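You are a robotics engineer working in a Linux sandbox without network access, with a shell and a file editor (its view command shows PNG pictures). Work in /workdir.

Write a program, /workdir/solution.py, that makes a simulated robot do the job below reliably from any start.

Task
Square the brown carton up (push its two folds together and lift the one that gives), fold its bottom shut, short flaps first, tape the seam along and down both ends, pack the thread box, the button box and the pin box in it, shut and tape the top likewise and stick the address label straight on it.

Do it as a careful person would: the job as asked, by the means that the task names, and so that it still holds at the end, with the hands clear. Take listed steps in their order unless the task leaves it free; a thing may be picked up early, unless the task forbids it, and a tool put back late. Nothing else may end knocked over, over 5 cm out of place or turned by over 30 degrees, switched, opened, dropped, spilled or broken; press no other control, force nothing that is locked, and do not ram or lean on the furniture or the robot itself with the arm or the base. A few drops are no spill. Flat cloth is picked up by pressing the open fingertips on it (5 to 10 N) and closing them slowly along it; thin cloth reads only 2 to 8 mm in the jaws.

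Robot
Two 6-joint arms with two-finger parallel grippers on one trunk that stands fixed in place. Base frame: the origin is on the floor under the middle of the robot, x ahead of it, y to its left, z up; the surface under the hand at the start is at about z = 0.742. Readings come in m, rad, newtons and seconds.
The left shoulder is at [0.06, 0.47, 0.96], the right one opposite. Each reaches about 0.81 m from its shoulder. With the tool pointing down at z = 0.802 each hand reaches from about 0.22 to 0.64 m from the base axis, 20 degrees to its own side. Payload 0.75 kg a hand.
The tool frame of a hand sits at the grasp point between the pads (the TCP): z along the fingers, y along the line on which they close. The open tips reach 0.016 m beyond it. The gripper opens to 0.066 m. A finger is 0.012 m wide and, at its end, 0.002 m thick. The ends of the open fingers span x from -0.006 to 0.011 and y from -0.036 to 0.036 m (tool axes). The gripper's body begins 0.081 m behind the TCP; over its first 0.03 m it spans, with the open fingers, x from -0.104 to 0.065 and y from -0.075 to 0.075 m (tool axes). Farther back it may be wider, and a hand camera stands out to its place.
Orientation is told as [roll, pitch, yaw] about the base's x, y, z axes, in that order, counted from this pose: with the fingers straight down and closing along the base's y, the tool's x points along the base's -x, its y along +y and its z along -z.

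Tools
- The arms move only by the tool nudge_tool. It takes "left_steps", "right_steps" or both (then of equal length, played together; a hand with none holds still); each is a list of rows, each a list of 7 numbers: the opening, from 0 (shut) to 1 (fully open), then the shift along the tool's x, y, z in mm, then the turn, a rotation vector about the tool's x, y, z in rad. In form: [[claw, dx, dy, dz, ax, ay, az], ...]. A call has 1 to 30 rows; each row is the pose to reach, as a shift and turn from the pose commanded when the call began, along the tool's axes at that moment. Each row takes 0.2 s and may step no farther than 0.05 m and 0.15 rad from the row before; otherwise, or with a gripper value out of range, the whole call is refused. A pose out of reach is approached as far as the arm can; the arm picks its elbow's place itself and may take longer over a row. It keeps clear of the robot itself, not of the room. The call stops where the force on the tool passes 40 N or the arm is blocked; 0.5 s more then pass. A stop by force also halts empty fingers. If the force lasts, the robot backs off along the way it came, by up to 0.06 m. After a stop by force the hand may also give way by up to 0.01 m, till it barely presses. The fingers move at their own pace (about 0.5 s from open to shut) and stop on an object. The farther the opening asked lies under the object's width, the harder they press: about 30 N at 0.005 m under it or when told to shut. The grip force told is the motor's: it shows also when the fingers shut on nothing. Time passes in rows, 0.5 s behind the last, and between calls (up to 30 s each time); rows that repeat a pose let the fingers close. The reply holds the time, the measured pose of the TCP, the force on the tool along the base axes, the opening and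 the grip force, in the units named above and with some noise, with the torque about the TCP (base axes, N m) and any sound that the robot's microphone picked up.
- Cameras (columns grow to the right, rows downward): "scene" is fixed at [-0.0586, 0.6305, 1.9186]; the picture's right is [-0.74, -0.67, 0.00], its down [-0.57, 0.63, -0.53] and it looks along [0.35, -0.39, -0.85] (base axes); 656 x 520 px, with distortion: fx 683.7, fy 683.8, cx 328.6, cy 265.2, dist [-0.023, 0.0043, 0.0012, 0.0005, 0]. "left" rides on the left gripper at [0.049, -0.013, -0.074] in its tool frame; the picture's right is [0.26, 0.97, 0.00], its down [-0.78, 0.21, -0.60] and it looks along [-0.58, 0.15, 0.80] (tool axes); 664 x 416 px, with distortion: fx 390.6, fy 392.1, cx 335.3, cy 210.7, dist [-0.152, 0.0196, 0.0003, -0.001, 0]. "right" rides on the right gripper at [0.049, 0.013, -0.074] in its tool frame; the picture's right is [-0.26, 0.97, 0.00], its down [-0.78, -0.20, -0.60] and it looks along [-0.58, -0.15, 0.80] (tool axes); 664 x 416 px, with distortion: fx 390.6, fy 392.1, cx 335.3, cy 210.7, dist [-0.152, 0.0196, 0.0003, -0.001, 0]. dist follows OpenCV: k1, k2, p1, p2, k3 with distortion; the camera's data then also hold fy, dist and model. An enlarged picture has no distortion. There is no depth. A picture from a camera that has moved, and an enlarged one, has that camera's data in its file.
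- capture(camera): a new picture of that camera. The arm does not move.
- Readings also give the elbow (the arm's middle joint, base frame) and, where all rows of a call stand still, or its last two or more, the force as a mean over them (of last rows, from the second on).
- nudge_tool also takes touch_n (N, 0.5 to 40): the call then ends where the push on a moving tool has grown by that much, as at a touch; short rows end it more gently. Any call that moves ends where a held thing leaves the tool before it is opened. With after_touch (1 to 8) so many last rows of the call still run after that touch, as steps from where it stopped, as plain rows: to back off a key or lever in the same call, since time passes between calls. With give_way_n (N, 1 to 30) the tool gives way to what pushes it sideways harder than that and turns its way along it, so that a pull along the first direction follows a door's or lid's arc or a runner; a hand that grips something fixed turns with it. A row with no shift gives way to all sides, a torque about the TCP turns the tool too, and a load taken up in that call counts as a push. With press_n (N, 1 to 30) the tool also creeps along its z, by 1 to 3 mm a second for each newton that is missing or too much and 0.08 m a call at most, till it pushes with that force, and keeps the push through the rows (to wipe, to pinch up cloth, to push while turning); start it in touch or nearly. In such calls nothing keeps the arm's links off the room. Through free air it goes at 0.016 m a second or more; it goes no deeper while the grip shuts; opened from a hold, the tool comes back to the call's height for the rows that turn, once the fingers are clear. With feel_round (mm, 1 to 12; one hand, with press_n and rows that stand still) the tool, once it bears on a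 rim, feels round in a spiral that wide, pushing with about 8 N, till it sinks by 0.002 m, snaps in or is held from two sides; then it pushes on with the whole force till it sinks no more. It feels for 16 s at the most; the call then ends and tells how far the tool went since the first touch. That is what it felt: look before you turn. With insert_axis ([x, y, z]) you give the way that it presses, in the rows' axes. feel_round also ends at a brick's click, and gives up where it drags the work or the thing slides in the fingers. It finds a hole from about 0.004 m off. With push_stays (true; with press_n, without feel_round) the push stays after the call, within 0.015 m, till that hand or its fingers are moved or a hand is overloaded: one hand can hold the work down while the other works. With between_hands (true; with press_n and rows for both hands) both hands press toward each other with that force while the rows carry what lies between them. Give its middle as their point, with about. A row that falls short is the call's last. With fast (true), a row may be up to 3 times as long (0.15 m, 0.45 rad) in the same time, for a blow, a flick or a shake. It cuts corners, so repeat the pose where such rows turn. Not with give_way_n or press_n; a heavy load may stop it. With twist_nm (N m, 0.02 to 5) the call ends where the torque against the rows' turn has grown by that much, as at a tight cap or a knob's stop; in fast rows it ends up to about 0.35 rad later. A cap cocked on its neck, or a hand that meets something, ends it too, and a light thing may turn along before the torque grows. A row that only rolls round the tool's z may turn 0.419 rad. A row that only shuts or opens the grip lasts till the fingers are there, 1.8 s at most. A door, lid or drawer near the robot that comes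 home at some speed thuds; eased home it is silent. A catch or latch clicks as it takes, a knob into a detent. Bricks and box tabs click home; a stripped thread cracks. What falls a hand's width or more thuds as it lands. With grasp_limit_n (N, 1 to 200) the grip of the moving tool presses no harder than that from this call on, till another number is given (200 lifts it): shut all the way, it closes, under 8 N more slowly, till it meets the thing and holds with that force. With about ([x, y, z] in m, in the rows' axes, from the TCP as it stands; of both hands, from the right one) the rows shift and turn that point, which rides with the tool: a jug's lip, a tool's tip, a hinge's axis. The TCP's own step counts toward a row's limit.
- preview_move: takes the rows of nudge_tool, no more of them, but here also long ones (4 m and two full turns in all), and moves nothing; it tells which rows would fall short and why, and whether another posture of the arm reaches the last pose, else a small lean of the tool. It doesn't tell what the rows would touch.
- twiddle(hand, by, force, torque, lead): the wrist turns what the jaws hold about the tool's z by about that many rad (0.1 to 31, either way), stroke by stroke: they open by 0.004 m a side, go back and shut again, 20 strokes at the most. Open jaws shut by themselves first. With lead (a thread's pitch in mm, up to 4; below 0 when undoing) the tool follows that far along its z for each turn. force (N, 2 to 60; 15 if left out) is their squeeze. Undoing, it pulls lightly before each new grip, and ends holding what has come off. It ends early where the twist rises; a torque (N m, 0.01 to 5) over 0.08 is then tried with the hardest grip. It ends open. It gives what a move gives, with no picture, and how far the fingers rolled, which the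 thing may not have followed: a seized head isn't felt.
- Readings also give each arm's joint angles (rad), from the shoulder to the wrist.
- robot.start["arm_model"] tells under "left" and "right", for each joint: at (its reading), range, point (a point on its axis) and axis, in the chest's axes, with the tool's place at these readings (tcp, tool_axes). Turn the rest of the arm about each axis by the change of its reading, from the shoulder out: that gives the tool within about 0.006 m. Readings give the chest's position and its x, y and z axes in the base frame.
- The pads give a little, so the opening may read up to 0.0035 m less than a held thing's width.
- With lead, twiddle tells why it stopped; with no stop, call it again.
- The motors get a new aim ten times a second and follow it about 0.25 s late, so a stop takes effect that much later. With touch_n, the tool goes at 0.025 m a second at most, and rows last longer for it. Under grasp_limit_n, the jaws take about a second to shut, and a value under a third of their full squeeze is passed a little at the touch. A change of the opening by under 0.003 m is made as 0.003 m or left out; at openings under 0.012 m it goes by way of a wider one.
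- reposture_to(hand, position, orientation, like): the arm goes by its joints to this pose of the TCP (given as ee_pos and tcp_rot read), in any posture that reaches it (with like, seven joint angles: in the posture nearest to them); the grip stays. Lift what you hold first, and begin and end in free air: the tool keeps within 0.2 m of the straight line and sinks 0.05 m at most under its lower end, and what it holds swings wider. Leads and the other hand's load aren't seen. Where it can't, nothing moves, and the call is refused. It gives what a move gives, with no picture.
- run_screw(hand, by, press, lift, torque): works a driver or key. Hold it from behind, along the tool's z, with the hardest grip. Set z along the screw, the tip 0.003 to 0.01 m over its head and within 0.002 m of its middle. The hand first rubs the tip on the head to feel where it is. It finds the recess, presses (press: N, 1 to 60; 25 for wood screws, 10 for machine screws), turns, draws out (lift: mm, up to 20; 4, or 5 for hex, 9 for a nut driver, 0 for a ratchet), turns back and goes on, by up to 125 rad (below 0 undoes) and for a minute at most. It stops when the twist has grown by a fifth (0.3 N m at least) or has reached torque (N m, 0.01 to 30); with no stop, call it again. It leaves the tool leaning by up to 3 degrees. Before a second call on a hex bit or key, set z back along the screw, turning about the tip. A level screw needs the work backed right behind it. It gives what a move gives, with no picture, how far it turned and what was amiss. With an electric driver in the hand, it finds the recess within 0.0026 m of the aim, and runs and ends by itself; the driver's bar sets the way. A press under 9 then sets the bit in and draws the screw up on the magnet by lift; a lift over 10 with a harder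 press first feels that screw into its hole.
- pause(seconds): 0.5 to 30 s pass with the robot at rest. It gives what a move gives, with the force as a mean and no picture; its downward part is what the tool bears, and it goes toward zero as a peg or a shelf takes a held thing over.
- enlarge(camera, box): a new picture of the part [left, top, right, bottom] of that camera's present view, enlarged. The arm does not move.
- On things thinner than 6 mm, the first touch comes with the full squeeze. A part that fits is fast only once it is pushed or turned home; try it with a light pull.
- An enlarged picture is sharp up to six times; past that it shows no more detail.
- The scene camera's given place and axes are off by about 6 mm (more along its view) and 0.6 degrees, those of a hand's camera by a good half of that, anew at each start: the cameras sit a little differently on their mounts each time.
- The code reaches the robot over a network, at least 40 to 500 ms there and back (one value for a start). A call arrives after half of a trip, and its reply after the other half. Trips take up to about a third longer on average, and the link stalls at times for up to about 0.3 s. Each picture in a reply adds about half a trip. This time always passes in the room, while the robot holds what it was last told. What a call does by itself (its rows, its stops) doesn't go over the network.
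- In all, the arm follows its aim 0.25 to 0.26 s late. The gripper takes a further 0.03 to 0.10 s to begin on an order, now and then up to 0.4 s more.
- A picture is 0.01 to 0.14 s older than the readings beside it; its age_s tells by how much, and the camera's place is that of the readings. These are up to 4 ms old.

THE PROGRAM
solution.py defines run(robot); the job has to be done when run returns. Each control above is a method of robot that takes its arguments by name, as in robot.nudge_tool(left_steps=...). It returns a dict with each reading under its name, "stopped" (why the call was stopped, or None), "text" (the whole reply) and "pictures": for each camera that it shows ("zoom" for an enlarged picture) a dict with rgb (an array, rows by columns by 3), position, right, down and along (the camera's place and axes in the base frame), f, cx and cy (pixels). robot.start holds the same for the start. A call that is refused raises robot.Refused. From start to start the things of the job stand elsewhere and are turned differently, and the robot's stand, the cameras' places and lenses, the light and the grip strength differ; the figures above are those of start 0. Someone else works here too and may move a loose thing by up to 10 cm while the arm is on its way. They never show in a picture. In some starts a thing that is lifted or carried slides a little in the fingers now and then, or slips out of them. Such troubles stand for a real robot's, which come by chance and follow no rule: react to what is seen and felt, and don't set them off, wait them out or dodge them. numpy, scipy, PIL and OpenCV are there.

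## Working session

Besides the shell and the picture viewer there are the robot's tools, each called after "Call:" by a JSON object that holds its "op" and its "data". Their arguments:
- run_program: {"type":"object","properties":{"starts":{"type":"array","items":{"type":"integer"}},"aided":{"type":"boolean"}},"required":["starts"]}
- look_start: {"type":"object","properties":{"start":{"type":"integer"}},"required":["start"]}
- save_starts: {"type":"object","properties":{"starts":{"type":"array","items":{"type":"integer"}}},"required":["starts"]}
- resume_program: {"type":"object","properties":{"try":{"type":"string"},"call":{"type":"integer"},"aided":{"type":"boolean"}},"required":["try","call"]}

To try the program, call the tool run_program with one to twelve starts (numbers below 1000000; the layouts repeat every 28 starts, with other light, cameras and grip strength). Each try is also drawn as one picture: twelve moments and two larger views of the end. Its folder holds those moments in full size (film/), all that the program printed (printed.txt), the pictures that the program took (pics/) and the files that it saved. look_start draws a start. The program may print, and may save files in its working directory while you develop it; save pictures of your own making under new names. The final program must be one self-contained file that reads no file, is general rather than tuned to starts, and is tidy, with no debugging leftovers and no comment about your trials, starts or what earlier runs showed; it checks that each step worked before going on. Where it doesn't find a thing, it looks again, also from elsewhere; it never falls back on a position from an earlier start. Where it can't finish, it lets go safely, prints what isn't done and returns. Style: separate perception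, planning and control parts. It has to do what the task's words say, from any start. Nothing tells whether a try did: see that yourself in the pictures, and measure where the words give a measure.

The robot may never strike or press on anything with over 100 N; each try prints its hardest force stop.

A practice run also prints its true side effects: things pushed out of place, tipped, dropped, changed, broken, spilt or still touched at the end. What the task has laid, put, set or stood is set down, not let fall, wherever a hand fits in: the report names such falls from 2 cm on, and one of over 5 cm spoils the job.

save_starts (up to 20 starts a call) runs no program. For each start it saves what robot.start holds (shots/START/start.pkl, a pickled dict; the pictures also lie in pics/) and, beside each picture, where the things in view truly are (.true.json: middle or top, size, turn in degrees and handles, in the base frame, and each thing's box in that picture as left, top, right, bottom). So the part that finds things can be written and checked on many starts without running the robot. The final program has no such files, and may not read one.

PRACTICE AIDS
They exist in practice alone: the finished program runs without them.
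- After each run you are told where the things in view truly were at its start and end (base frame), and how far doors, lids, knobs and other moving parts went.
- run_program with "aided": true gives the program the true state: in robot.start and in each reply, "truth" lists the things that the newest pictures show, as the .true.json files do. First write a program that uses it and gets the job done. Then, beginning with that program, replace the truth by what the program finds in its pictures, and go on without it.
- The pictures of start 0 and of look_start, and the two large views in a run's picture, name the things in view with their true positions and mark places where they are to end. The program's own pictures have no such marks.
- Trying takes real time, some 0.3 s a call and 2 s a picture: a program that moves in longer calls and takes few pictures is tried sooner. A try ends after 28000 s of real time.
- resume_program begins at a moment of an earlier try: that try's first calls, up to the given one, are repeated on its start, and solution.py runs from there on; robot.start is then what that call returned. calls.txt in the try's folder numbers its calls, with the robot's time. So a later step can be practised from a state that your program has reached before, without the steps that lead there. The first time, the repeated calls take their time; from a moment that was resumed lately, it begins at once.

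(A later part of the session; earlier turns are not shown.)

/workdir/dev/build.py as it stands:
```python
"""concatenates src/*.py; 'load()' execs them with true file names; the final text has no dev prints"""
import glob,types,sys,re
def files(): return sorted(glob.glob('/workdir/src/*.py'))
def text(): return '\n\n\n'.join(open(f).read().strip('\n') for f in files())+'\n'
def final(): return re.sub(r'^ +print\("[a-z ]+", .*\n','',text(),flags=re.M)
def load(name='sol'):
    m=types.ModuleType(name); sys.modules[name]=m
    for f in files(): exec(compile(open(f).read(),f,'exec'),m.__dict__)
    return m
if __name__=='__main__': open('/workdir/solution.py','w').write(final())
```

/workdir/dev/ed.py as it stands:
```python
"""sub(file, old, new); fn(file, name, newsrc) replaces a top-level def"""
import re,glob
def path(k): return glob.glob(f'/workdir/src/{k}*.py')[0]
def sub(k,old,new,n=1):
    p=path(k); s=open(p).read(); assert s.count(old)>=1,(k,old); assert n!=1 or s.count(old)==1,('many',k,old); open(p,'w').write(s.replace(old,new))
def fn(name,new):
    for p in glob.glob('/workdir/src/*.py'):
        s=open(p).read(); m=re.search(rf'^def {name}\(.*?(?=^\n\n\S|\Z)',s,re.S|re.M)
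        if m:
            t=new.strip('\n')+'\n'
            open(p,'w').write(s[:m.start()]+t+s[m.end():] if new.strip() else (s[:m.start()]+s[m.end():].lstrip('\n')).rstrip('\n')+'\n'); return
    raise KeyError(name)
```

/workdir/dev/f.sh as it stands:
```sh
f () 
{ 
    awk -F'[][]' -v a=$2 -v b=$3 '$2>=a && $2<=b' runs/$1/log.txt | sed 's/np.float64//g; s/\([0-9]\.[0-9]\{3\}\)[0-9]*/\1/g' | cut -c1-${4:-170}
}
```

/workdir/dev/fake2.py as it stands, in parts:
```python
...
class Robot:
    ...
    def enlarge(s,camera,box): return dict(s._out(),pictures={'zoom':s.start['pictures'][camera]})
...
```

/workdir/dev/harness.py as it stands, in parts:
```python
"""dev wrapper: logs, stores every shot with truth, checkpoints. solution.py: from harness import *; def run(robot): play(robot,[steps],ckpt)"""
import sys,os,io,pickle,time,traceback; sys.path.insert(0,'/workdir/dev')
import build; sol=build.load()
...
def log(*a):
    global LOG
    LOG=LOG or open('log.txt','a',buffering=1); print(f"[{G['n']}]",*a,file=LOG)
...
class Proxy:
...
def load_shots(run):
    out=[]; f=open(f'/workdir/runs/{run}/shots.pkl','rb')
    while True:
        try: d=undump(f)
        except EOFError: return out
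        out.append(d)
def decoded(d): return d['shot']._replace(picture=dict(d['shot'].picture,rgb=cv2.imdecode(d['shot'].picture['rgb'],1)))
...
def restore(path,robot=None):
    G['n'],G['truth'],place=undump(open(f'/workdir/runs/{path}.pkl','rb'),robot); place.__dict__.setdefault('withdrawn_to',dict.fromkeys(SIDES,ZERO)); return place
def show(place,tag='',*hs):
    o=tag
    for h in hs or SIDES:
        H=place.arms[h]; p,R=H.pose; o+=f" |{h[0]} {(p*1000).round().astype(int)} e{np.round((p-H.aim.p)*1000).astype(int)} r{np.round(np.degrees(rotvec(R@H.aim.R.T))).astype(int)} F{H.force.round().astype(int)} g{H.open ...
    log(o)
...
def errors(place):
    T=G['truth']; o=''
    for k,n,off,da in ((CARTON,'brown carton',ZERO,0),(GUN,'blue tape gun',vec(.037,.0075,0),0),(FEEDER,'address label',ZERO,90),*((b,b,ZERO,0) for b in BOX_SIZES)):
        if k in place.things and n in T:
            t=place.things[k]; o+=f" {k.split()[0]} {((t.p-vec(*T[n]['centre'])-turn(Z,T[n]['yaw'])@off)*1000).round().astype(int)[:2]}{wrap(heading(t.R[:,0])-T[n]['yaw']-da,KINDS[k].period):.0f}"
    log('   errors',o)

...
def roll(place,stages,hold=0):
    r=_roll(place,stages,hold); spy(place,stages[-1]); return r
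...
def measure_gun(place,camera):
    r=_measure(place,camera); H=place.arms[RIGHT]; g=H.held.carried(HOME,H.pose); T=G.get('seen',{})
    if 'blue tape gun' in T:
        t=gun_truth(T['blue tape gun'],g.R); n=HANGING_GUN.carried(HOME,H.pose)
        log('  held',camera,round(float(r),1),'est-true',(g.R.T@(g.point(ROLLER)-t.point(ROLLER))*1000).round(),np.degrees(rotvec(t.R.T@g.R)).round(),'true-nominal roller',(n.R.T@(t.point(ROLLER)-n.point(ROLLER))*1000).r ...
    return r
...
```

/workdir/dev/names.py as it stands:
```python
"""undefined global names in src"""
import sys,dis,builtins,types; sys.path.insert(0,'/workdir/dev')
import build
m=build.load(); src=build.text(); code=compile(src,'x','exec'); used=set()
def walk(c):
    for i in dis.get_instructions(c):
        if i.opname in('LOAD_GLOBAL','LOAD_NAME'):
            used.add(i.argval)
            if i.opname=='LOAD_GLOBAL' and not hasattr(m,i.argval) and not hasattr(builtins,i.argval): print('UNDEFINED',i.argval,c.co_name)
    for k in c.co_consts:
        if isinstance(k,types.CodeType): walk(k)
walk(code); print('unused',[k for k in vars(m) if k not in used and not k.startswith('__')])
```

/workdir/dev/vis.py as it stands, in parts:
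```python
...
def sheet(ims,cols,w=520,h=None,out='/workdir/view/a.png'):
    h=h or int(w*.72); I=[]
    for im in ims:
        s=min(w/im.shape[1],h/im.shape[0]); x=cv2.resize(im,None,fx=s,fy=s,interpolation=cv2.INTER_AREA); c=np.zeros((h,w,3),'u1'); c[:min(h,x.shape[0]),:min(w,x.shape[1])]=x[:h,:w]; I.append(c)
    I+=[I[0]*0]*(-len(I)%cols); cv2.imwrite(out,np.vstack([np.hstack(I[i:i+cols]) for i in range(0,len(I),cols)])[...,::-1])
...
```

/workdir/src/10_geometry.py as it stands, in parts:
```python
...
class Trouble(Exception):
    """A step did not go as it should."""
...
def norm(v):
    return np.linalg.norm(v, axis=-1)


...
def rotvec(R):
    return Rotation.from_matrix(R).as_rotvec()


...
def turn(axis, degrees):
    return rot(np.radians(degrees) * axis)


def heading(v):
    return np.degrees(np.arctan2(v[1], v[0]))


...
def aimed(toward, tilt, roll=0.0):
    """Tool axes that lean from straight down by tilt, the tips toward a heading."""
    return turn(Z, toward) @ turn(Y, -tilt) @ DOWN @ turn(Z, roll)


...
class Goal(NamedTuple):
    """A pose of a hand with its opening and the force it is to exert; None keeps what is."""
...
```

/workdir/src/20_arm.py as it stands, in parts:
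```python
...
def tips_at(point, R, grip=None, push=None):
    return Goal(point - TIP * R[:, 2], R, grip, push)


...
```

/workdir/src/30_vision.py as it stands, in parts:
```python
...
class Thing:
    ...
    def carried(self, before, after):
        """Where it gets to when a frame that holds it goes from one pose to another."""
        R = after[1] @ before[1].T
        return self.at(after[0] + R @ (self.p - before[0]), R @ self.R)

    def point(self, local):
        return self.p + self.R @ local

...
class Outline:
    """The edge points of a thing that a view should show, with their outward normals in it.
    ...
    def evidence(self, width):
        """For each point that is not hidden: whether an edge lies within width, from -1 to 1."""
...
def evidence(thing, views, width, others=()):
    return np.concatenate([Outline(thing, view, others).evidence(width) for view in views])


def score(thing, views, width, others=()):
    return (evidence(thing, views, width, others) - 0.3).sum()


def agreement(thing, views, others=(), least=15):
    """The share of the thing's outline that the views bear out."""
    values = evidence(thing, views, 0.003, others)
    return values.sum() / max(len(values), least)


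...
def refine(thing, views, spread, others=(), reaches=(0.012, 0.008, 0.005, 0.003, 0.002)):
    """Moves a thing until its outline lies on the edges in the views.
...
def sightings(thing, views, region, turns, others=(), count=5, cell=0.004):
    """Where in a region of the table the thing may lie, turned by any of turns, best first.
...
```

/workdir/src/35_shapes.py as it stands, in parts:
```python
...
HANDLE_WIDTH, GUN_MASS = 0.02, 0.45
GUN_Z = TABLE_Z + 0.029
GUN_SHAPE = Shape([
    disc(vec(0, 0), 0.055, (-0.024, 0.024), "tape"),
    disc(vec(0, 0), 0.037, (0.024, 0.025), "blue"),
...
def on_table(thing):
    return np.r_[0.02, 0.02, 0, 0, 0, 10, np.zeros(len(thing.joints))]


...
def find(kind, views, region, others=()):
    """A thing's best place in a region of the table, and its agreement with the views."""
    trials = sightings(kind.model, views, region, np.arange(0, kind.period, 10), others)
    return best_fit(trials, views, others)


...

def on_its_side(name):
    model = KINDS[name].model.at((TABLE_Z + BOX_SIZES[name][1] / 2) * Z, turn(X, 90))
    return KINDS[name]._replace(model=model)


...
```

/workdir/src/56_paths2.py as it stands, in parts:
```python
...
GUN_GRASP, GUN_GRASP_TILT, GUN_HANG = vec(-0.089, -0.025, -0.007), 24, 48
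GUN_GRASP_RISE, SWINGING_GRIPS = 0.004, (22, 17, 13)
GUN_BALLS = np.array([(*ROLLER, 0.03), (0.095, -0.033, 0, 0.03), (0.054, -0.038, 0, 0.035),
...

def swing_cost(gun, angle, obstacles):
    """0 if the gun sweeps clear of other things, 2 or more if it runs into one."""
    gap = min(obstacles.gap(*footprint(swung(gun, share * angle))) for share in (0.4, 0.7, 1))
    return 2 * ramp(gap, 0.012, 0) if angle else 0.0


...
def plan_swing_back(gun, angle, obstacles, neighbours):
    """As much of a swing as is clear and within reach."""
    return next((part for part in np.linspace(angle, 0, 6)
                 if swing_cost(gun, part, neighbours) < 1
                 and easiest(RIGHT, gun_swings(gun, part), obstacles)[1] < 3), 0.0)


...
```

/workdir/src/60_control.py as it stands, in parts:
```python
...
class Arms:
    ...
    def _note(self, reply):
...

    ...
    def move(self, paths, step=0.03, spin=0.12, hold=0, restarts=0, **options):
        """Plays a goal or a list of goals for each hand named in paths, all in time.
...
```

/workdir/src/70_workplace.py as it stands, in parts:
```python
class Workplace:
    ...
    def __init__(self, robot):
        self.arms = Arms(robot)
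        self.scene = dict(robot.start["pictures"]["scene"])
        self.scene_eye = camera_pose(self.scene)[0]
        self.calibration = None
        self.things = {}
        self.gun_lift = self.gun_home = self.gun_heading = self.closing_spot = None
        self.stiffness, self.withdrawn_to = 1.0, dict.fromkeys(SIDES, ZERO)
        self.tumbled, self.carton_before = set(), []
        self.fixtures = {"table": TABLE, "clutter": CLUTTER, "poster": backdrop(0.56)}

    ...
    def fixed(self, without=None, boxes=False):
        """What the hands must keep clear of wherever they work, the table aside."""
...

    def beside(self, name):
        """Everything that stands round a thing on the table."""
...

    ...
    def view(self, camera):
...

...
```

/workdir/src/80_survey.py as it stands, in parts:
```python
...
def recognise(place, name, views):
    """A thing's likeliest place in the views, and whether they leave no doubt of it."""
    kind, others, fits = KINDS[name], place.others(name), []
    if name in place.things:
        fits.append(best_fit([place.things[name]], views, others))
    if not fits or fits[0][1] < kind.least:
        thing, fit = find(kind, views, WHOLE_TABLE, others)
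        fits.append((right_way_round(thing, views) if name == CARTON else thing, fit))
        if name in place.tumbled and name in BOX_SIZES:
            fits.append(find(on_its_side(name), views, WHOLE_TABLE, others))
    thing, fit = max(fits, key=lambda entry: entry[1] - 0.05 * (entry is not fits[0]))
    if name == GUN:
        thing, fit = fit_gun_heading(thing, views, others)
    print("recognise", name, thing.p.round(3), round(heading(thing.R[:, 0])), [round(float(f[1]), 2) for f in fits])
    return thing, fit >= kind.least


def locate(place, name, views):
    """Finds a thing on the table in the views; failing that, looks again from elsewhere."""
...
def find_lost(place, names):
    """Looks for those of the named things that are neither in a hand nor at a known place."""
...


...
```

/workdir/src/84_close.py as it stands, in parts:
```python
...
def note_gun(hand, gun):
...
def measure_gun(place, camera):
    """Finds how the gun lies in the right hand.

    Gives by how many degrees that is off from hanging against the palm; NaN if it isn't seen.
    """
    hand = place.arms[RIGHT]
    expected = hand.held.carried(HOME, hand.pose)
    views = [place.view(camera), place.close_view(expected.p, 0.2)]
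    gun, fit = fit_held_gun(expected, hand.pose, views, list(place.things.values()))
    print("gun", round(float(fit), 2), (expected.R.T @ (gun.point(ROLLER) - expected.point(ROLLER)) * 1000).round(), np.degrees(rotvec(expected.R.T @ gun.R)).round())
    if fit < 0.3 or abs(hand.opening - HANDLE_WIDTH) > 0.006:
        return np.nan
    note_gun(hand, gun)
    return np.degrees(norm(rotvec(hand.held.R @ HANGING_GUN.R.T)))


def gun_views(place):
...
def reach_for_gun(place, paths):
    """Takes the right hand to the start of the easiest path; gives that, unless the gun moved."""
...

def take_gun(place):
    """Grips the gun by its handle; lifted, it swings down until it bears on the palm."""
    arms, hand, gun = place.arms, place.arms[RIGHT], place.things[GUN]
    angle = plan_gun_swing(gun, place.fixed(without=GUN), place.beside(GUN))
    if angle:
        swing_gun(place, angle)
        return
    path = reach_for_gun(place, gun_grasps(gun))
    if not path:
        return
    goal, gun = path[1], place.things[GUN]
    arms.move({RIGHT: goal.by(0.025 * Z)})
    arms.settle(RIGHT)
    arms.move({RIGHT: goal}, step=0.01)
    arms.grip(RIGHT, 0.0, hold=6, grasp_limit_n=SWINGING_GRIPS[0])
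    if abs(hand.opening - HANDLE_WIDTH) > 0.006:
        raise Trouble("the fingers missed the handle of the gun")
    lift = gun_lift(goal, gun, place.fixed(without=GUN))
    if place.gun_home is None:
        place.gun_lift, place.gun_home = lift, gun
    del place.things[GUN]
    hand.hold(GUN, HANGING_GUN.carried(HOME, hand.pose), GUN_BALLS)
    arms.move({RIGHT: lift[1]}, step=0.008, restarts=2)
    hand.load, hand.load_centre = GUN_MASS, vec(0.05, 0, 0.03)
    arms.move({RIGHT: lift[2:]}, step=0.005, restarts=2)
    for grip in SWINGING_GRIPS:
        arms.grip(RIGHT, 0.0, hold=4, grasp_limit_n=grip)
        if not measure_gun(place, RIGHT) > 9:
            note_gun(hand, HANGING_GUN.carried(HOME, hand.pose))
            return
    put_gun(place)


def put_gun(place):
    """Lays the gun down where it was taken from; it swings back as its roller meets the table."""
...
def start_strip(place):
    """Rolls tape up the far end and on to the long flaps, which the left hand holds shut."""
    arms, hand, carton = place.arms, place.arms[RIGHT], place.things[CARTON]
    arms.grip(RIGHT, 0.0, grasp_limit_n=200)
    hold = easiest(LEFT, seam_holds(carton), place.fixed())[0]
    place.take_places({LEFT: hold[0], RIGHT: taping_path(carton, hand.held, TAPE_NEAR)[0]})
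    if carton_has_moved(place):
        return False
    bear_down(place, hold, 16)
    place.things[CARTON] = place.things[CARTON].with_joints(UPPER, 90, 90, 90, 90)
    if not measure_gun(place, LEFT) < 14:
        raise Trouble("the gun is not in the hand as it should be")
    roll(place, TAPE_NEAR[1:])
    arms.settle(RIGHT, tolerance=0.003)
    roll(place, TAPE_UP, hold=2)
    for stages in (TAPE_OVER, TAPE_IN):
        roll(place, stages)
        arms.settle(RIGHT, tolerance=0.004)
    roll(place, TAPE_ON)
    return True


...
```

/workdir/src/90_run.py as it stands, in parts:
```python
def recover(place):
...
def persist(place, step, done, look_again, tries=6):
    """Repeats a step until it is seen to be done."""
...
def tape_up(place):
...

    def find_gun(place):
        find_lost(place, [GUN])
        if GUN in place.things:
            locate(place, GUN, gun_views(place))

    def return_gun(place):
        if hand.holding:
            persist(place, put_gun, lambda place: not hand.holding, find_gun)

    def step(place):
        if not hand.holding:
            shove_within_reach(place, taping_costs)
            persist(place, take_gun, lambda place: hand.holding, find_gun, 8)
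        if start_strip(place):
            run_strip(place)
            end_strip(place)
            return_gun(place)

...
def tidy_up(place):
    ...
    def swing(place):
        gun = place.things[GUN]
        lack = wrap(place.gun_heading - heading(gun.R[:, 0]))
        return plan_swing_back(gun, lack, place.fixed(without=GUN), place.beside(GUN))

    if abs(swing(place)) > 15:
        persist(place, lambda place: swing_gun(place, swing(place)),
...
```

```bash
cd /workdir && ls runs/103_start66/film; python3 - <<'EOF'
import cv2,glob
im=cv2.imread('runs/103_start66/film.png'); print(im.shape)
h=im.shape[0]; cv2.imwrite('view/a.png',im[int(h*.56):])
EOF
```

```text
00_0s.png
01_44s.png
02_100s.png
03_146s.png
04_246s.png
05_352s.png
06_549s.png
07_763s.png
08_945s.png
09_1065s.png
10_1310s.png
11_1473s.png
(1000, 1280, 3)
```

View /workdir/view/a.png

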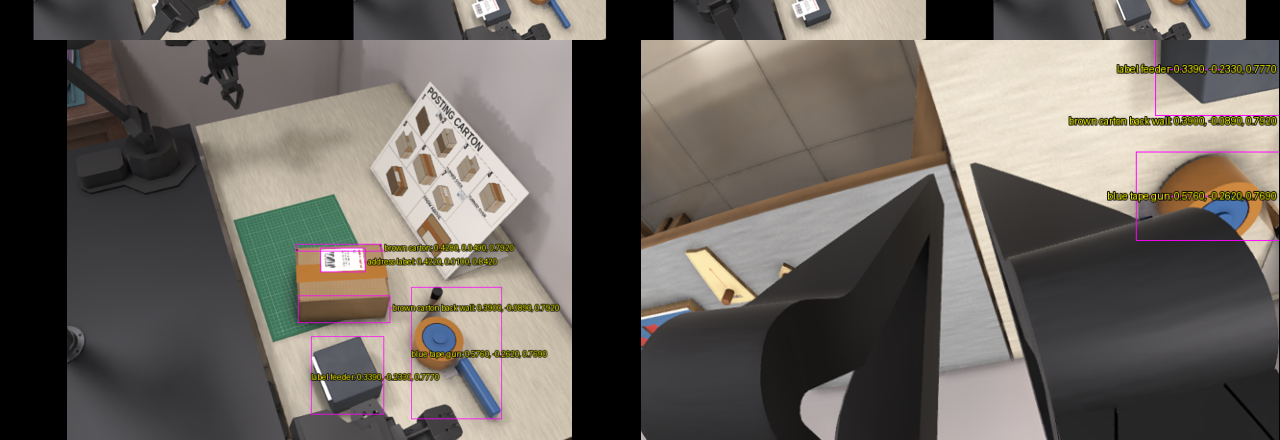

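```bash
cd /workdir && cat > solution.py <<'EOF'
import cv2
def run(robot):
    p=robot.enlarge(camera='scene',box=[410,130,610,360])['pictures']['zoom']['rgb']
    cv2.imwrite('poster.png',p[...,::-1])
EOF
python3 - <<'EOF'
import cv2
im=cv2.imread('runs/103_start66/film/00_0s.png'); print(im.shape)
EOF
ls runs/103_start66/pics | grep png | tail -8 | tr '\n' ' '
```

```text
(400, 640, 3)
736_zoom.png 749_left.png 750_zoom.png 751_zoom.png 752_left.png 753_right.png 783_left.png 785_zoom.png 
```

Call:
{"op": "run_program", "data": {"starts": [66], "aided": true}}

```text
start 66: the program ran to its end; ended at 0 s after 1 calls; force stops 0; side effects: none; picture: runs/104_start66/film.png
truly, at the start (base frame, m): brown carton middle [0.368, 0.141, 0.744], turned -18.0 degrees; thread box middle [0.389, 0.375, 0.757], turned 1.0 degrees; brown carton inside top [0.355, 0.101, 0.815], turned -18.0 degrees; button box middle [0.543, 0.376, 0.756], turned -103.0 degrees; pin box middle [0.304, 0.492, 0.753], turned -93.0 degrees; address label middle [0.306, -0.234, 0.815], turned -88.0 degrees; brown carton left bottom flap middle [0.315, 0.074, 0.75], turned to 0.0 degrees (shut 90.0, open 0.0); brown carton front bottom flap middle [0.343, 0.062, 0.744], turned to 0.0 degrees (shut 90.0, open 0.0); brown carton left wall middle [0.339, 0.151, 0.75], turned to 2.0 degrees (shut 90.0, open 0.0); brown carton back bottom flap middle [0.476, 0.019, 0.753], turned to 0.0 degrees (shut 90.0, open 0.0); brown carton left top flap middle [0.363, 0.227, 0.75], turned to 0.0 degrees (shut 90.0, open 0.0); brown carton front top flap middle [0.393, 0.221, 0.744], turned to 0.0 degrees (shut 90.0, open 0.0); brown carton back wall middle [0.501, 0.099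, 0.753], turned to 178.0 degrees (shut 90.0, open 0.0); label feeder middle [0.339, -0.233, 0.777], turned -88.0 degrees; brown carton back top flap middle [0.527, 0.179, 0.753], turned to 0.0 degrees (shut 90.0, open 0.0); blue tape gun middle [0.584, -0.266, 0.769], turned 93.0 degrees
truly, at the end (base frame, m): brown carton middle [0.368, 0.141, 0.744], turned -18.0 degrees; thread box middle [0.389, 0.375, 0.757], turned 1.0 degrees; brown carton inside top [0.355, 0.101, 0.815], turned -18.0 degrees; button box middle [0.543, 0.376, 0.756], turned -103.0 degrees; pin box middle [0.304, 0.492, 0.753], turned -93.0 degrees; address label middle [0.306, -0.234, 0.815], turned -88.0 degrees; brown carton left bottom flap middle [0.315, 0.074, 0.75], turned to 0.0 degrees (shut 90.0, open 0.0); brown carton front bottom flap middle [0.343, 0.062, 0.744], turned to 0.0 degrees (shut 90.0, open 0.0); brown carton left wall middle [0.339, 0.151, 0.75], turned to 2.0 degrees (shut 90.0, open 0.0); brown carton back bottom flap middle [0.476, 0.019, 0.753], turned to 0.0 degrees (shut 90.0, open 0.0); brown carton left top flap middle [0.363, 0.227, 0.75], turned to 0.0 degrees (shut 90.0, open 0.0); brown carton front top flap middle [0.393, 0.221, 0.744], turned to 0.0 degrees (shut 90.0, open 0.0); brown carton back wall middle [0.501, 0.099, 0.753], turned to 178.0 degrees (shut 90.0, open 0.0); brown carton right bottom flap middle [0.506, 0.014, 0.746], turned to -0.0 degrees (shut 90.0, open 0.0); label feeder middle [0.339, -0.233, 0.777], turned -88.0 degrees; brown carton back top flap middle [0.527, 0.179, 0.753], turned to 0.0 degrees (shut 90.0, open 0.0)
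truly, parts that move: brown carton left bottom flap turns from 90 (shut) to 0 (open) degrees: 0 at the start, 0 to 0 on the way, 0 at the end; brown carton front bottom flap turns from 90 (shut) to 0 (open) degrees: 0 at the start, 0 to 0 on the way, 0 at the end; brown carton left wall turns from 90 (shut) to 0 (open) degrees: 2 at the start, 2 to 2 on the way, 2 at the end; brown carton back bottom flap turns from 90 (shut) to 0 (open) degrees: 0 at the start, 0 to 0 on the way, 0 at the end; brown carton left top flap turns from 90 (shut) to 0 (open) degrees: 0 at the start, 0 to 0 on the way, 0 at the end; brown carton front top flap turns from 90 (shut) to 0 (open) degrees: 0 at the start, 0 to 0 on the way, 0 at the end; brown carton back wall turns from 90 (shut) to 0 (open) degrees: 178 at the start, 178 to 178 on the way, 178 at the end; brown carton back top flap turns from 90 (shut) to 0 (open) degrees: 0 at the start, 0 to 0 on the way, 0 at the end
```

```bash
cd /workdir && python3 - <<'EOF'
import cv2,numpy as np,glob
p=cv2.imread('runs/104_start66/poster.png'); print(p.shape)
a=cv2.imread('runs/103_start66/pics/783_left.png')
M=cv2.getRotationMatrix2D((p.shape[1]/2,p.shape[0]/2),45,1.0)
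p=cv2.warpAffine(p,M,p.shape[1::-1])
s=560/p.shape[0]; p=cv2.resize(p,None,fx=s,fy=s,interpolation=cv2.INTER_AREA)
a=cv2.copyMakeBorder(a,0,560-a.shape[0],0,0,0)
cv2.imwrite('view/a.png',np.hstack([p,a]))
EOF
```

```text
(521, 656, 3)
```

View /workdir/view/a.png

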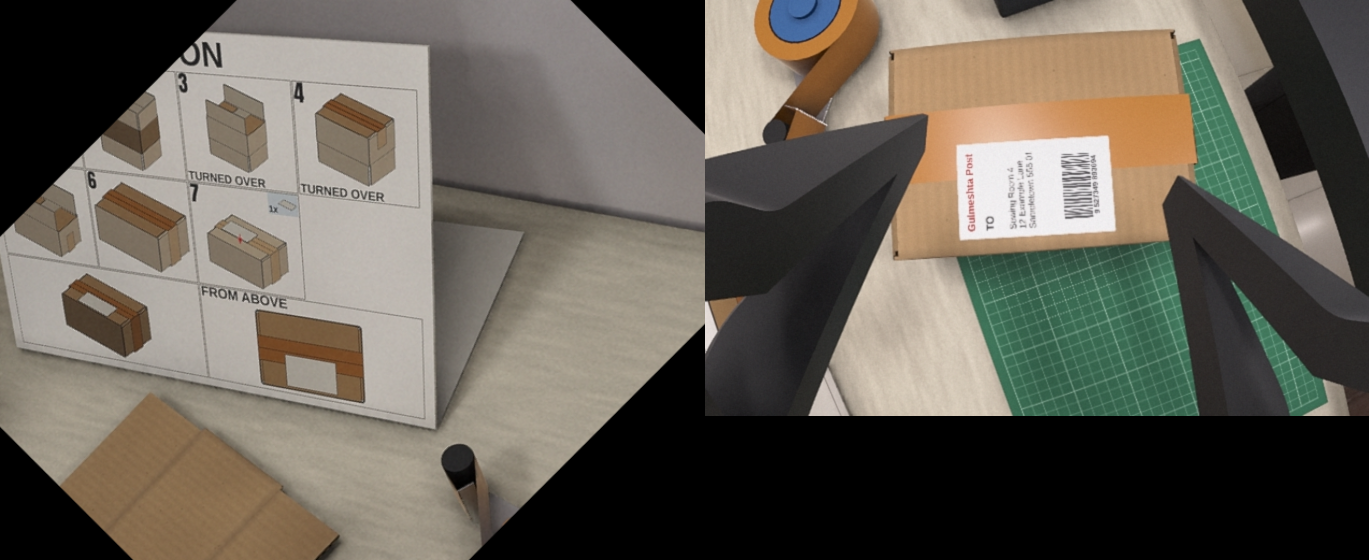

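```bash
cd /workdir && cat > /tmp/e.py <<'EOF'
import sys; sys.path.insert(0,'/workdir/dev')
from ed import *
sub('56','GUN_GRASP_RISE, SWINGING_GRIPS = 0.004, (22, 17, 13)','GUN_GRASP_RISE, SWINGING_GRIPS = 0.005, (22, 17, 13)')
sub('84','''    Gives by how many degrees that is off from hanging against the palm; NaN if it isn't seen.
''','''    Gives by how many degrees it has swung farther than it should; NaN if it is not seen.
''')
sub('84','''    return np.degrees(norm(rotvec(hand.held.R @ HANGING_GUN.R.T)))''','''    return np.degrees(rotvec(HANGING_GUN.R.T @ hand.held.R)[1])''')
sub('84','''        if not measure_gun(place, RIGHT) > 9:
            note_gun(hand, HANGING_GUN.carried(HOME, hand.pose))
            return
    put_gun(place)
''','''        swing = measure_gun(place, RIGHT)
        if not swing < -9:
            break
    if abs(swing) > 9:
        put_gun(place)
    else:
        note_gun(hand, HANGING_GUN.carried(HOME, hand.pose))
''')
sub('84','''    if not measure_gun(place, LEFT) < 14:
        raise Trouble("the gun is not in the hand as it should be")
''','''    if not abs(measure_gun(place, LEFT)) < 14:
        raise Trouble("the gun is not in the hand as it should be")
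    too_deep = (hand.held.point(ROLLER) - HANGING_GUN.point(ROLLER)) @ HANGING_GUN.R[:, 2]
    place.grasp_rise = min(place.grasp_rise + 0.4 * max(too_deep, 0), 0.005)
''')
sub('84','''    goal, gun = path[1], place.things[GUN]
''','''    goal, gun = path[1].by(place.grasp_rise * Z), place.things[GUN]
''')
sub('70','''        self.stiffness, self.withdrawn_to = 1.0, dict.fromkeys(SIDES, ZERO)
''','''        self.stiffness, self.grasp_rise = 1.0, 0.0
        self.withdrawn_to = dict.fromkeys(SIDES, ZERO)
''')
EOF
python3 /tmp/e.py; sed -i "s/place.__dict__.setdefault('withdrawn_to',dict.fromkeys(SIDES,ZERO));/place.__dict__.setdefault('withdrawn_to',dict.fromkeys(SIDES,ZERO)); place.__dict__.setdefault('grasp_rise',0.);/" dev/harness.py; grep -n "thud\|Trying\|!!\|STOP\|CKPT [45]" runs/097_start18/log.txt | head -8 | cut -c1-200; ls runs/097_start18/film; cat dev/shots.py | head -20
```

```text
56:[226] CKPT 4 t=438 real=366 cpu=18
87:[282] !! stopped in row 10 (right hand): the held thing left the tool; the commanded pose is now the measured one
88:[282] STOP the tape gun has slipped out of the fing |r [ 574 -302 1002] e[0 0 0] r[0 0 0] F[9 3 3] g0
89:[282] Trying again, as the tape gun has slipped out of the fingers.
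99:[351] Trying again, as the tape gun is not to be found.
109:[419] Trying again, as the tape gun is not to be found.
119:[487] Trying again, as the tape gun is not to be found.
129:[555] Trying again, as the tape gun is not to be found.
00_0s.png
01_81s.png
02_124s.png
03_256s.png
04_505s.png
05_637s.png
06_770s.png
07_901s.png
08_1100s.png
09_1300s.png
10_1367s.png
11_1448s.png
import sys; sys.path.insert(0,'/workdir/dev')
from harness import *
from vis import sheet
run=sys.argv[1]; ns=[int(a) for a in sys.argv[3:]]
S=[d for d in load_shots(run) if d['n'] in ns]
sheet([decoded(d).picture['rgb'] for d in S],int(sys.argv[2]),w=500)
print([(d['n'],d['shot'].camera) for d in S])
```

```bash
cd /workdir && cat > /tmp/t.py <<'EOF'
import sys; sys.path.insert(0,'/workdir/dev')
from harness import *
from vis import sheet
S=[d for d in load_shots('097_start18') if 282<d['n']<305]
print([(d['n'],d['shot'].camera,'blue tape gun' in d['truth']) for d in S])
G_=[d for d in S if 'blue tape gun' in d['truth']]
print(G_[0]['truth']['blue tape gun'])
sheet([decoded(d).picture['rgb'] for d in (G_[1],G_[-1])],2,w=520)
EOF
cd /tmp; python3 /tmp/t.py; cd /workdir; . dev/f.sh; f 097_start18 270 283 150 | tail -6;  grep -h "held thing left\|slipped" runs/09[4-9]*/log.txt runs/10*/log.txt runs/08*/log.txt -H | grep -v Trying | grep -v STOP | cut -c6-90
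```

```text
[(292, 'scene', True), (293, 'scene', True), (294, 'scene', True), (295, 'scene', True), (297, 'left', True), (299, 'left', True), (301, 'right', True), (303, 'right', True)]
{'name': 'blue tape gun', 'centre': [0.541, -0.362, 0.789], 'size': [0.307, 0.125, 0.058], 'yaw': 103.0, 'tilt': 90, 'foot_top_z': [0.676, 0.903], 'handles': [[0.562, -0.453, 0.772]]}
[275]   roll (-0.114, (-0.027), 44, 7, 0) at [-99.   1. -30.]  F [-15.  17.  -7.] g 22.9 q2 1.29
[276]   roll (-0.13, 0.04, 58, 0, 0) at [-125.    1.   42.]  F [ -2.   4. -10.] g 22.6 q2 1.08
[280]   roll (-0.1, 0.065, 62, 0, 0) at [-94.   2.  67.]  F [ -1.   5. -10.] g 22.2 q2 1.04
[282] !! stopped in row 10 (right hand): the held thing left the tool; the commanded pose is now the measured one
[282] STOP the tape gun has slipped out of the fing |r [ 574 -302 1002] e[0 0 0] r[0 0 0] F[9 3 3] g0
[282] Trying again, as the tape gun has slipped out of the fingers.
094_start25/log.txt:[392] !! stopped in row 3 (left hand): the held thing left the to
094_start7/log.txt:[89] !! stopped in row 6 (left hand): the held thing left the tool
097_start15/log.txt:[410] !! stopped in row 7 (left hand): the held thing left the to
097_start18/log.txt:[282] !! stopped in row 10 (right hand): the held thing left the 
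097_start25/log.txt:[98] !! stopped in row 6 (left hand): the held thing left the too
103_start64/log.txt:[73] !! stopped in row 13 (left hand): the held thing left the to
103_start64/log.txt:[446] !! stopped in row 3 (left hand): the held thing left the to
103_start64/log.txt:[462] !! stopped in row 1 (left hand): the held thing left the to
103_start74/log.txt:[334] !! stopped in row 3 (left hand): the held thing left the to
080_start21/log.txt:[298] !! stopped in row 15 (right hand): the held thing left the 
087_start2/log.txt:[434] !! stopped in row 2 (right hand): the held thing left the to
087_start2/log.txt:[475] !! stopped in row 18 (right hand): the held thing left the t
087_start2/log.txt:[481] !! stopped in row 5 (right hand): the held thing left the to
087_start2/log.txt:[501] !! stopped in row 3 (right hand): the held thing left the to
087_start2/log.txt:[546] TROUBLE 9 stopped in row 3 (right hand): the held thing left
087_start7/log.txt:[456] !! stopped in row 3 (right hand): the held thing left the to
087_start7/log.txt:[494] !! stopped in row 2 (right hand): the held thing left the to
```

View /workdir/view/a.png

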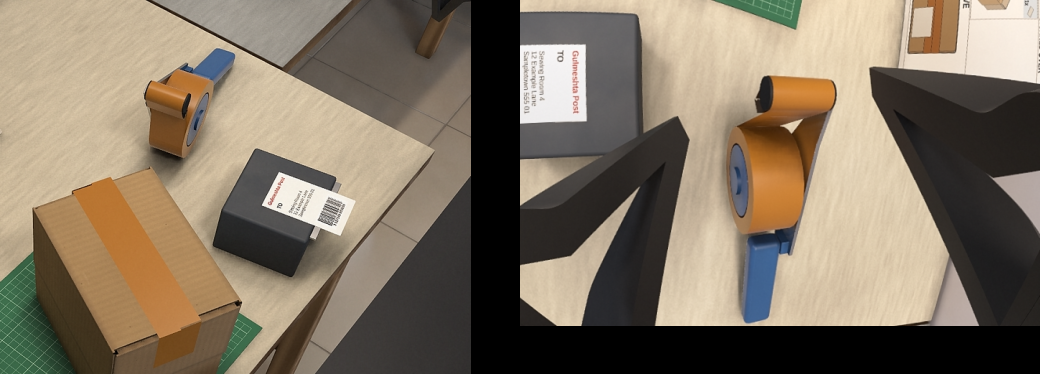

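```bash
cd /workdir && grep -n "FAILURES =" src/*; cat > /tmp/e.py <<'EOF'
import sys; sys.path.insert(0,'/workdir/dev')
from ed import *
fn('on_its_side','''
def tumbled_kinds(name):
    """The other ways in which a thing may come to lie: its height, pitch and roll."""
    ways = [(BOX_SIZES[name][1] / 2, 0, 90)] if name in BOX_SIZES else GUN_TUMBLED
    return [KINDS[name]._replace(model=KINDS[name].model.at(
        (TABLE_Z + height) * Z, turn(Y, -pitch) @ turn(X, roll))) for height, pitch, roll in ways]
''')
sub('35','''GUN_Z = TABLE_Z + 0.029
''','''GUN_Z = TABLE_Z + 0.029
GUN_TUMBLED = ((0.055, 21, -90), (0.058, 7, 90), (0.026, 0, 180))
''')
sub('80','''        if name in place.tumbled and name in BOX_SIZES:
            fits.append(find(on_its_side(name), views, WHOLE_TABLE, others))
''','''        if name in place.tumbled and name in (GUN, *BOX_SIZES):
            fits += [find(other, views, WHOLE_TABLE, others) for other in tumbled_kinds(name)]
''')
sub('56','''def swing_cost(gun''','''def gun_pushes(gun):
    """Paths on which the shut fingers push the gun over, from its edge on to its plate."""
    for tilt in (0, 15, 30, 45):
        R = aimed(heading(gun.p - SHOULDER[RIGHT]), tilt)
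        yield [tips_at(gun.p + aside * gun.R[:, 2] + up * Z, R, 0.0, ZERO)
               for aside, up in ((0.065, 0.12), (0.065, 0.03), (-0.045, 0.03), (-0.045, 0.12))]


def swing_cost(gun''')
sub('84','''def take_gun(place):
    """Grips the gun by its handle; lifted, it swings down until it bears on the palm."""
    arms, hand, gun = place.arms, place.arms[RIGHT], place.things[GUN]
''','''def find_gun(place):
    """Finds the gun again, unless it is in the hand, and lays it flat if it stands on its edge."""
    find_lost(place, [GUN])
    if GUN in place.things and abs(locate(place, GUN, gun_views(place)).R[2, 2]) < 0.5:
        path = reach_for_gun(place, gun_pushes(place.things[GUN]))
        if path:
            place.arms.move({RIGHT: path}, step=0.008)
            del place.things[GUN]
            find_lost(place, [GUN])


def take_gun(place):
    """Grips the gun by its handle; lifted, it swings down until it bears on the palm."""
    arms, hand, gun = place.arms, place.arms[RIGHT], place.things[GUN]
    if gun.R[2, 2] < 0.5:
        raise Trouble("the gun does not lie on its plate")
''')
sub('90','''    def find_gun(place):
        find_lost(place, [GUN])
        if GUN in place.things:
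            locate(place, GUN, gun_views(place))

''','')
sub('90','''        return plan_swing_back(gun, lack, place.fixed(without=GUN), place.beside(GUN))

    if abs(swing(place)) > 15:''','''        return plan_swing_back(gun, lack, place.fixed(without=GUN), place.beside(GUN))

    if place.things[GUN].R[2, 2] > 0.5 and abs(swing(place)) > 15:''')
EOF
python3 /tmp/e.py; python3 dev/names.py; grep -n "^28[0-3] \|^22[5-7] " runs/097_start18/calls.txt; ls runs/097_start18/*.pkl | tr '\n' ' '; cat > solution.py <<'EOF'
import sys; sys.path.insert(0,'/workdir/dev')
from harness import *
def run(robot):
    r=Proxy(robot); place=restore('097_start18/4',r); G['place']=place; G['n']=282
    place.arms._note(robot.start)
    S=[d for d in load_shots('097_start18') if d['n']==292][0]
    place.things=dict(S['things'])
    for s in SIDES:
        H=place.arms[s]; H.sent=H.read; H.aim=Goal(*H.pose,H.opening/JAW,ZERO); H.in_step=False
    show(place)
    place.gun_heading=90
    try:
        recover(place); find_gun(place); errors(place); log(G['truth']['blue tape gun'])
        persist(place, take_gun, lambda place: place.arms[RIGHT].holding, find_gun, 8)
        put_gun(place); errors(place)
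    except Exception: log(traceback.format_exc()[-900:])
EOF
```

```text
src/10_geometry.py:33:FAILURES = (Trouble, ValueError, np.linalg.LinAlgError, cv2.error)
unused ['run']
225:225 438.5 s capture
226:226 438.6 s enlarge
227:227 443.7 s nudge_tool
280:280 545.2 s nudge_tool
281:281 549.2 s nudge_tool
282:282 552.7 s nudge_tool
283:283 553.9 s nudge_tool
runs/097_start18/0.pkl runs/097_start18/1.pkl runs/097_start18/2.pkl runs/097_start18/3.pkl runs/097_start18/4.pkl runs/097_start18/moves.pkl runs/097_start18/shots.pkl runs/097_start18/trouble.pkl 
```

Call:
{"op": "resume_program", "data": {"try": "097_start18", "call": 282, "aided": true}}

```text
start 18: the program ran to its end; ended at 594 s after 28 calls; force stops 1, the hardest at 40 N; side effects: pc carton front bottom is still touched; picture: runs/105_start18/film.png
truly, at the start (base frame, m): brown carton middle [0.424, 0.084, 0.744], turned -54.0 degrees; thread box middle [0.512, 0.437, 0.757], turned 28.0 degrees; brown carton inside top [0.39, 0.059, 0.815], turned -54.0 degrees; button box middle [0.375, 0.289, 0.756], turned -117.0 degrees; pin box middle [0.375, 0.43, 0.753], turned 41.0 degrees; address label middle [0.31, -0.282, 0.815], turned -78.0 degrees; brown carton left top flap middle [0.471, 0.155, 0.75], turned to 0.0 degrees (shut 90.0, open 0.0); brown carton front top flap middle [0.492, 0.133, 0.744], turned to 0.0 degrees (shut 90.0, open 0.0); brown carton left bottom flap middle [0.342, 0.061, 0.75], turned to 0.0 degrees (shut 90.0, open 0.0); brown carton left wall middle [0.407, 0.108, 0.75], turned to 2.0 degrees (shut 90.0, open 0.0); brown carton front bottom flap middle [0.356, 0.034, 0.744], turned to 0.0 degrees (shut 90.0, open 0.0); brown carton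 back bottom flap middle [0.438, -0.079, 0.753], turned to 0.0 degrees (shut 90.0, open 0.0); brown carton back wall middle [0.506, -0.03, 0.753], turned to 178.0 degrees (shut 90.0, open 0.0); label feeder middle [0.343, -0.275, 0.777], turned -78.0 degrees; brown carton back top flap middle [0.574, 0.019, 0.753], turned to 0.0 degrees (shut 90.0, open 0.0)
truly, at the end (base frame, m): brown carton middle [0.369, -0.063, 0.861], turned -26.0 degrees; thread box middle [0.545, 0.46, 0.757], turned -1.0 degrees; brown carton inside top [0.4, 0.002, 0.903], turned -26.0 degrees; button box middle [0.346, 0.307, 0.756], turned -176.0 degrees; pin box middle [0.375, 0.43, 0.753], turned 41.0 degrees; address label middle [0.31, -0.282, 0.815], turned -78.0 degrees; brown carton front bottom flap middle [0.384, -0.031, 0.909], turned to 90.2 degrees (shut 90.0, open 0.0); brown carton left bottom flap middle [0.34, 0.032, 0.905], turned to 90.0 degrees (shut 90.0, open 0.0); brown carton back bottom flap middle [0.414, 0.035, 0.909], turned to 90.3 degrees (shut 90.0, open 0.0); brown carton right bottom flap middle [0.458, -0.028, 0.905], turned to 90.0 degrees (shut 90.0, open 0.0); brown carton left wall middle [0.308, 0.047, 0.861], turned to 91.0 degrees (shut 90.0, open 0.0); brown carton back wall middle [0.43, 0.067, 0.861], turned to 89.0 degrees (shut 90.0, open 0.0); brown carton front top flap middle [0.366, -0.067, 0.777], turned to -7.7 degrees (shut 90.0, open 0.0); brown carton right wall middle [0.491, -0.043, 0.861], turned to 91.0 degrees (shut 90.0, open 0.0); brown carton left top flap middle [0.308, 0.048, 0.781], turned to 0.0 degrees (shut 90.0, open 0.0); brown carton back top flap middle [0.428, 0.064, 0.777], turned to 6.8 degrees (shut 90.0,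 open 0.0)
truly, parts that move: brown carton left top flap turns from 90 (shut) to 0 (open) degrees: 0 at the start, 0 to 0 on the way, 0 at the end; brown carton front top flap turns from 90 (shut) to 0 (open) degrees: 0 at the start, -7.7 to 7.5 on the way, -7.7 at the end; brown carton left bottom flap turns from 90 (shut) to 0 (open) degrees: 0 at the start, 0 to 144.6 on the way, 90 at the end; brown carton left wall turns from 90 (shut) to 0 (open) degrees: 2 at the start, 2 to 135 on the way, 91 at the end; brown carton front bottom flap turns from 90 (shut) to 0 (open) degrees: 0 at the start, 0 to 90.3 on the way, 90.2 at the end; brown carton back bottom flap turns from 90 (shut) to 0 (open) degrees: 0 at the start, 0 to 90.4 on the way, 90.3 at the end; brown carton back wall turns from 90 (shut) to 0 (open) degrees: 178 at the start, 45 to 178 on the way, 89 at the end; brown carton back top flap turns from 90 (shut) to 0 (open) degrees: 0 at the start, -1 to 6.8 on the way, 6.8 at the end
```

```bash
cd /workdir && cut -c1-230 runs/105_start18/log.txt | tail -24
```

```text
[282]  |l [ 300  472 1000] e[0 0 0] r[0 0 0] F[ 1 -1  1] g0 |r [ 574 -302 1002] e[0 0 0] r[0 0 0] F[8 3 4] g0
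[304] recognise tape gun [0.373 0.007 0.795] 155 [0.04, 0.62, 0.0, 0.0]
[306] recognise tape gun [0.372 0.006 0.795] 155 [0.66]
[309] recognise tape gun [0.372 0.003 0.795] 152 [0.69]
[310] !! stopped in row 10 (right hand): the force on the tool passed its limit at 40 N (the readings are from after the stop); the commanded pose is now the measured one
[310] STOP stopped in row 10 (right hand): the forc |r [350 -39 930] e[0 0 0] r[0 0 0] F[ 0 -2  1] g0
[310] Traceback (most recent call last):
  File "solution.py", line 13, in run
    recover(place); find_gun(place); errors(place); log(G['truth']['blue tape gun'])
                    ~~~~~~~~^^^^^^^
  File "/workdir/src/84_close.py", line 75, in find_gun
    place.arms.move({RIGHT: path}, step=0.008)
    ~~~~~~~~~~~~~~~^^^^^^^^^^^^^^^^^^^^^^^^^^^
  File "/workdir/src/60_control.py", line 172, in move
    self._send(part, options)
    ~~~~~~~~~~^^^^^^^^^^^^^^^
  File "/workdir/dev/harness.py", line 116, in send
    try: _send(s,rows,options)
         ~~~~~^^^^^^^^^^^^^^^^
  File "/workdir/src/60_control.py", line 231, in _send
    raise Stopped(reply["stopped"] or "a hand could not follow its path")
sol.Stopped: stopped in row 10 (right hand): the force on the tool passed its limit at 40 N (the readings are from after the stop); the commanded pose is now the measured one
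```

```bash
cd /workdir && cat > /tmp/t.py <<'EOF'
import sys; sys.path.insert(0,'/workdir/dev')
from harness import *
def draw(view,things):
    im=view.rgb.clip(0,255).astype('u1').copy()
    for t in things:
        o=Outline(t,view,[])
        for p,f in zip(o.pixels,o.free): cv2.circle(im,(int(p[0]*16),int(p[1]*16)),22,(255,0,255) if f else (0,255,255),-1,cv2.LINE_AA,4)
    return im
place=restore('097_start18/4')
for run in ('105_start18','097_start18'):
    S=[d for d in load_shots(run) if 282<d['n']<=304]
    print([d['truth'].get('blue tape gun') for d in S][0])
    V=[place.calibration.view(decoded(d)) for d in S][:8]; oth=[t for k,t in S[0]['things'].items() if k!=GUN]
    for k in tumbled_kinds(GUN)[:1]:
        tr=sightings(k.model,V,WHOLE_TABLE,np.arange(0,360,10),oth); print([(t.p.round(3),round(heading(t.R[:,0]))) for t in tr])
        for t in tr:
            f=refine(t,V,on_table(t),oth); print(f.p.round(3),round(heading(f.R[:,0])),round(score(f,V,.002,oth)),round(agreement(f,V,oth),2),len(evidence(f,V,.003,oth)))
EOF
cd /tmp && python3 /tmp/t.py; cd /workdir; sed -n '/^class Outline/,/^def evidence/p' src/30*
```

```text
{'name': 'blue tape gun', 'centre': [0.541, -0.362, 0.789], 'size': [0.307, 0.125, 0.058], 'yaw': 103.0, 'tilt': 90, 'foot_top_z': [0.676, 0.903], 'handles': [[0.562, -0.453, 0.772]]}
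[(array([ 0.448, -0.06 ,  0.795]), 150), (array([ 0.42 , -0.044,  0.795]), -30), (array([ 0.404, -0.036,  0.795]), 150), (array([ 0.376, -0.02 ,  0.795]), -30), (array([ 0.36 , -0.016,  0.795]), 140)]
[ 0.448 -0.06   0.795] 150 -29 0.0 98
[ 0.418 -0.042  0.795] -24 1 0.34 90
[ 0.404 -0.036  0.795] 150 -5 0.0 16
[ 0.376 -0.02   0.795] -30 -25 0.0 82
[0.372 0.007 0.795] 155 16 0.62 49
{'name': 'blue tape gun', 'centre': [0.541, -0.362, 0.789], 'size': [0.307, 0.125, 0.058], 'yaw': 103.0, 'tilt': 90, 'foot_top_z': [0.676, 0.903], 'handles': [[0.562, -0.453, 0.772]]}
[(array([ 0.448, -0.06 ,  0.795]), 150), (array([ 0.42 , -0.044,  0.795]), -30), (array([ 0.404, -0.04 ,  0.795]), 150), (array([ 0.376, -0.02 ,  0.795]), -30), (array([ 0.36 , -0.016,  0.795]), 140)]
[ 0.448 -0.06   0.795] 150 -29 0.0 98
[ 0.418 -0.042  0.795] -24 1 0.34 90
[ 0.404 -0.04   0.795] 150 -5 0.0 18
[ 0.376 -0.02   0.795] -30 -25 0.0 82
[0.372 0.006 0.795] 155 16 0.61 49
class Outline:
    """The edge points of a thing that a view should show, with their outward normals in it.

    A point is free where another colour lies behind it; elsewhere only shading marks it.
    """

    def __init__(self, thing, view, others=()):
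        shape, axes = thing.shape, thing.axes[thing.shape.owner]
        points = thing.edge_points(slice(None))
        rays = unit(points - view.position)
        a, b = turned(axes, shape.face_a), turned(axes, shape.face_b)
        index = np.flatnonzero((dot(a, rays) * dot(b, rays) < 0) & view.shows(
            view.project(points)) & (view.depth(points) > 0.03))
        points, rays, axes = points[index], rays[index], axes[index]
        across = np.cross(turned(axes, shape.tangents[index]), rays)
        outward = unit(across) * np.sign(dot(across, (a + b)[index]))[:, None]
        distance, colours = norm(points - view.position), shape.colours[shape.owner[index]]
        probes = np.vstack([rays, unit(points + 0.003 * outward - view.position)])
        seen = norm(across) > 0.3
        nearest, free, flush = np.full(len(index), np.inf), np.ones_like(seen), ~seen
        for body in (thing, *others):
            (ahead, beside), (_, solid) = (np.split(v, 2) for v in body.hit(view.position, probes))
            seen &= (ahead > distance - 0.002) & (beside > distance - 0.02)
            closer = beside < nearest
            nearest = np.minimum(nearest, beside)
            free = np.where(closer, body.shape.colours[solid] != colours, free)
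            level = np.abs(dot(body.axes[solid][:, :, 2], axes[:, :, 2])) > 0.85
            flush = np.where(closer, level & (beside < distance + 0.009), flush)
        keep = seen & (free | ~flush)
        self.view, self.index, self.free = view, index[keep], free[keep]
        self.points, self.colours = points[keep], colours[keep]
        self.pixels = view.project(self.points)
        along = view.project(self.points + 0.001 * np.cross(outward, rays)[keep]) - self.pixels
        step = view.project(self.points + 0.001 * outward[keep]) - self.pixels
        normals = unit(along[:, ::-1] * vec(1, -1))
        self.normals = normals * np.sign(dot(normals, step))[:, None]
        self.scale = 1000 * np.abs(dot(self.normals, step))

    def _profile(self, offsets):
        """Pixels along the normals, and how surely each has its edge point's own colour."""
        pixels = self.pixels[:, None] + offsets[..., None] * self.normals[:, None]
        own = np.zeros(pixels.shape[:2], np.float32)
        for colour in set(self.colours):
            rows = self.colours == colour
            own[rows] = self.view.read(self.view.colour(colour), pixels[rows])
        return pixels, own

    def evidence(self, width):
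        """For each point that is not hidden: whether an edge lies within width, from -1 to 1."""
        pixels, own = self._profile(np.maximum(width * self.scale, 2.0)[:, None] * vec(-1, 1))
        light = self.view.read(self.view.light, pixels)
        shading = own[:, 0] * ramp(np.abs(light[:, 0] - light[:, 1]), 0.03, 0.15)
        value = np.where(self.free, np.maximum(own[:, 0] - own[:, 1], 0.5 * shading
                                               - (own[:, 1] > own[:, 0] + 0.5)), shading)
        return value[self.view.clear(pixels).all(1)]

    def matches(self, reach):
        """The likeliest edge within reach of each point: its pixel and its weight."""
        limits = np.maximum(reach * self.scale, 2.0)
        span = int(min(limits.max(initial=2), 90)) + 4
        steps = np.arange(-span, span + 1.0)
        pixels, own = self._profile(steps[None])
        rgb = self.view.read(self.view.rgb, pixels)
        clear = self.view.clear(pixels)
        change = norm(rgb[:, 2:] - rgb[:, :-2])
        strength = change[:, 2:-2] / (norm(rgb[:, 3:-3]) + 60)
        inside, outside = own[:, :-6], own[:, 6:]
        likely = np.where(self.free[:, None], np.maximum(inside - outside, 0.15 * inside), inside)
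        peak = (change[:, 2:-2] >= change[:, 1:-3]) & (change[:, 2:-2] > change[:, 3:-1])
        offsets = steps[3:-3] / limits[:, None]
        merit = likely * ramp(strength, 0.015, 0.12) * (
            peak & clear[:, :-6] & clear[:, 6:] & (np.abs(offsets) <= 1))
        best = (merit * np.sqrt(strength) * np.exp(-offsets ** 2)).argmax(1)
        rows = np.arange(len(best))
        before, here, after = (change[rows, best + k] for k in (1, 2, 3))
        shift = np.clip((after - before) / np.maximum(4 * here - 2 * before - 2 * after, 1e-6),
                        -0.5, 0.5)
        found = self.pixels + (steps[3:-3][best] + shift)[:, None] * self.normals
        return found, merit[rows, best]


def evidence(thing, views, width, others=()):
```

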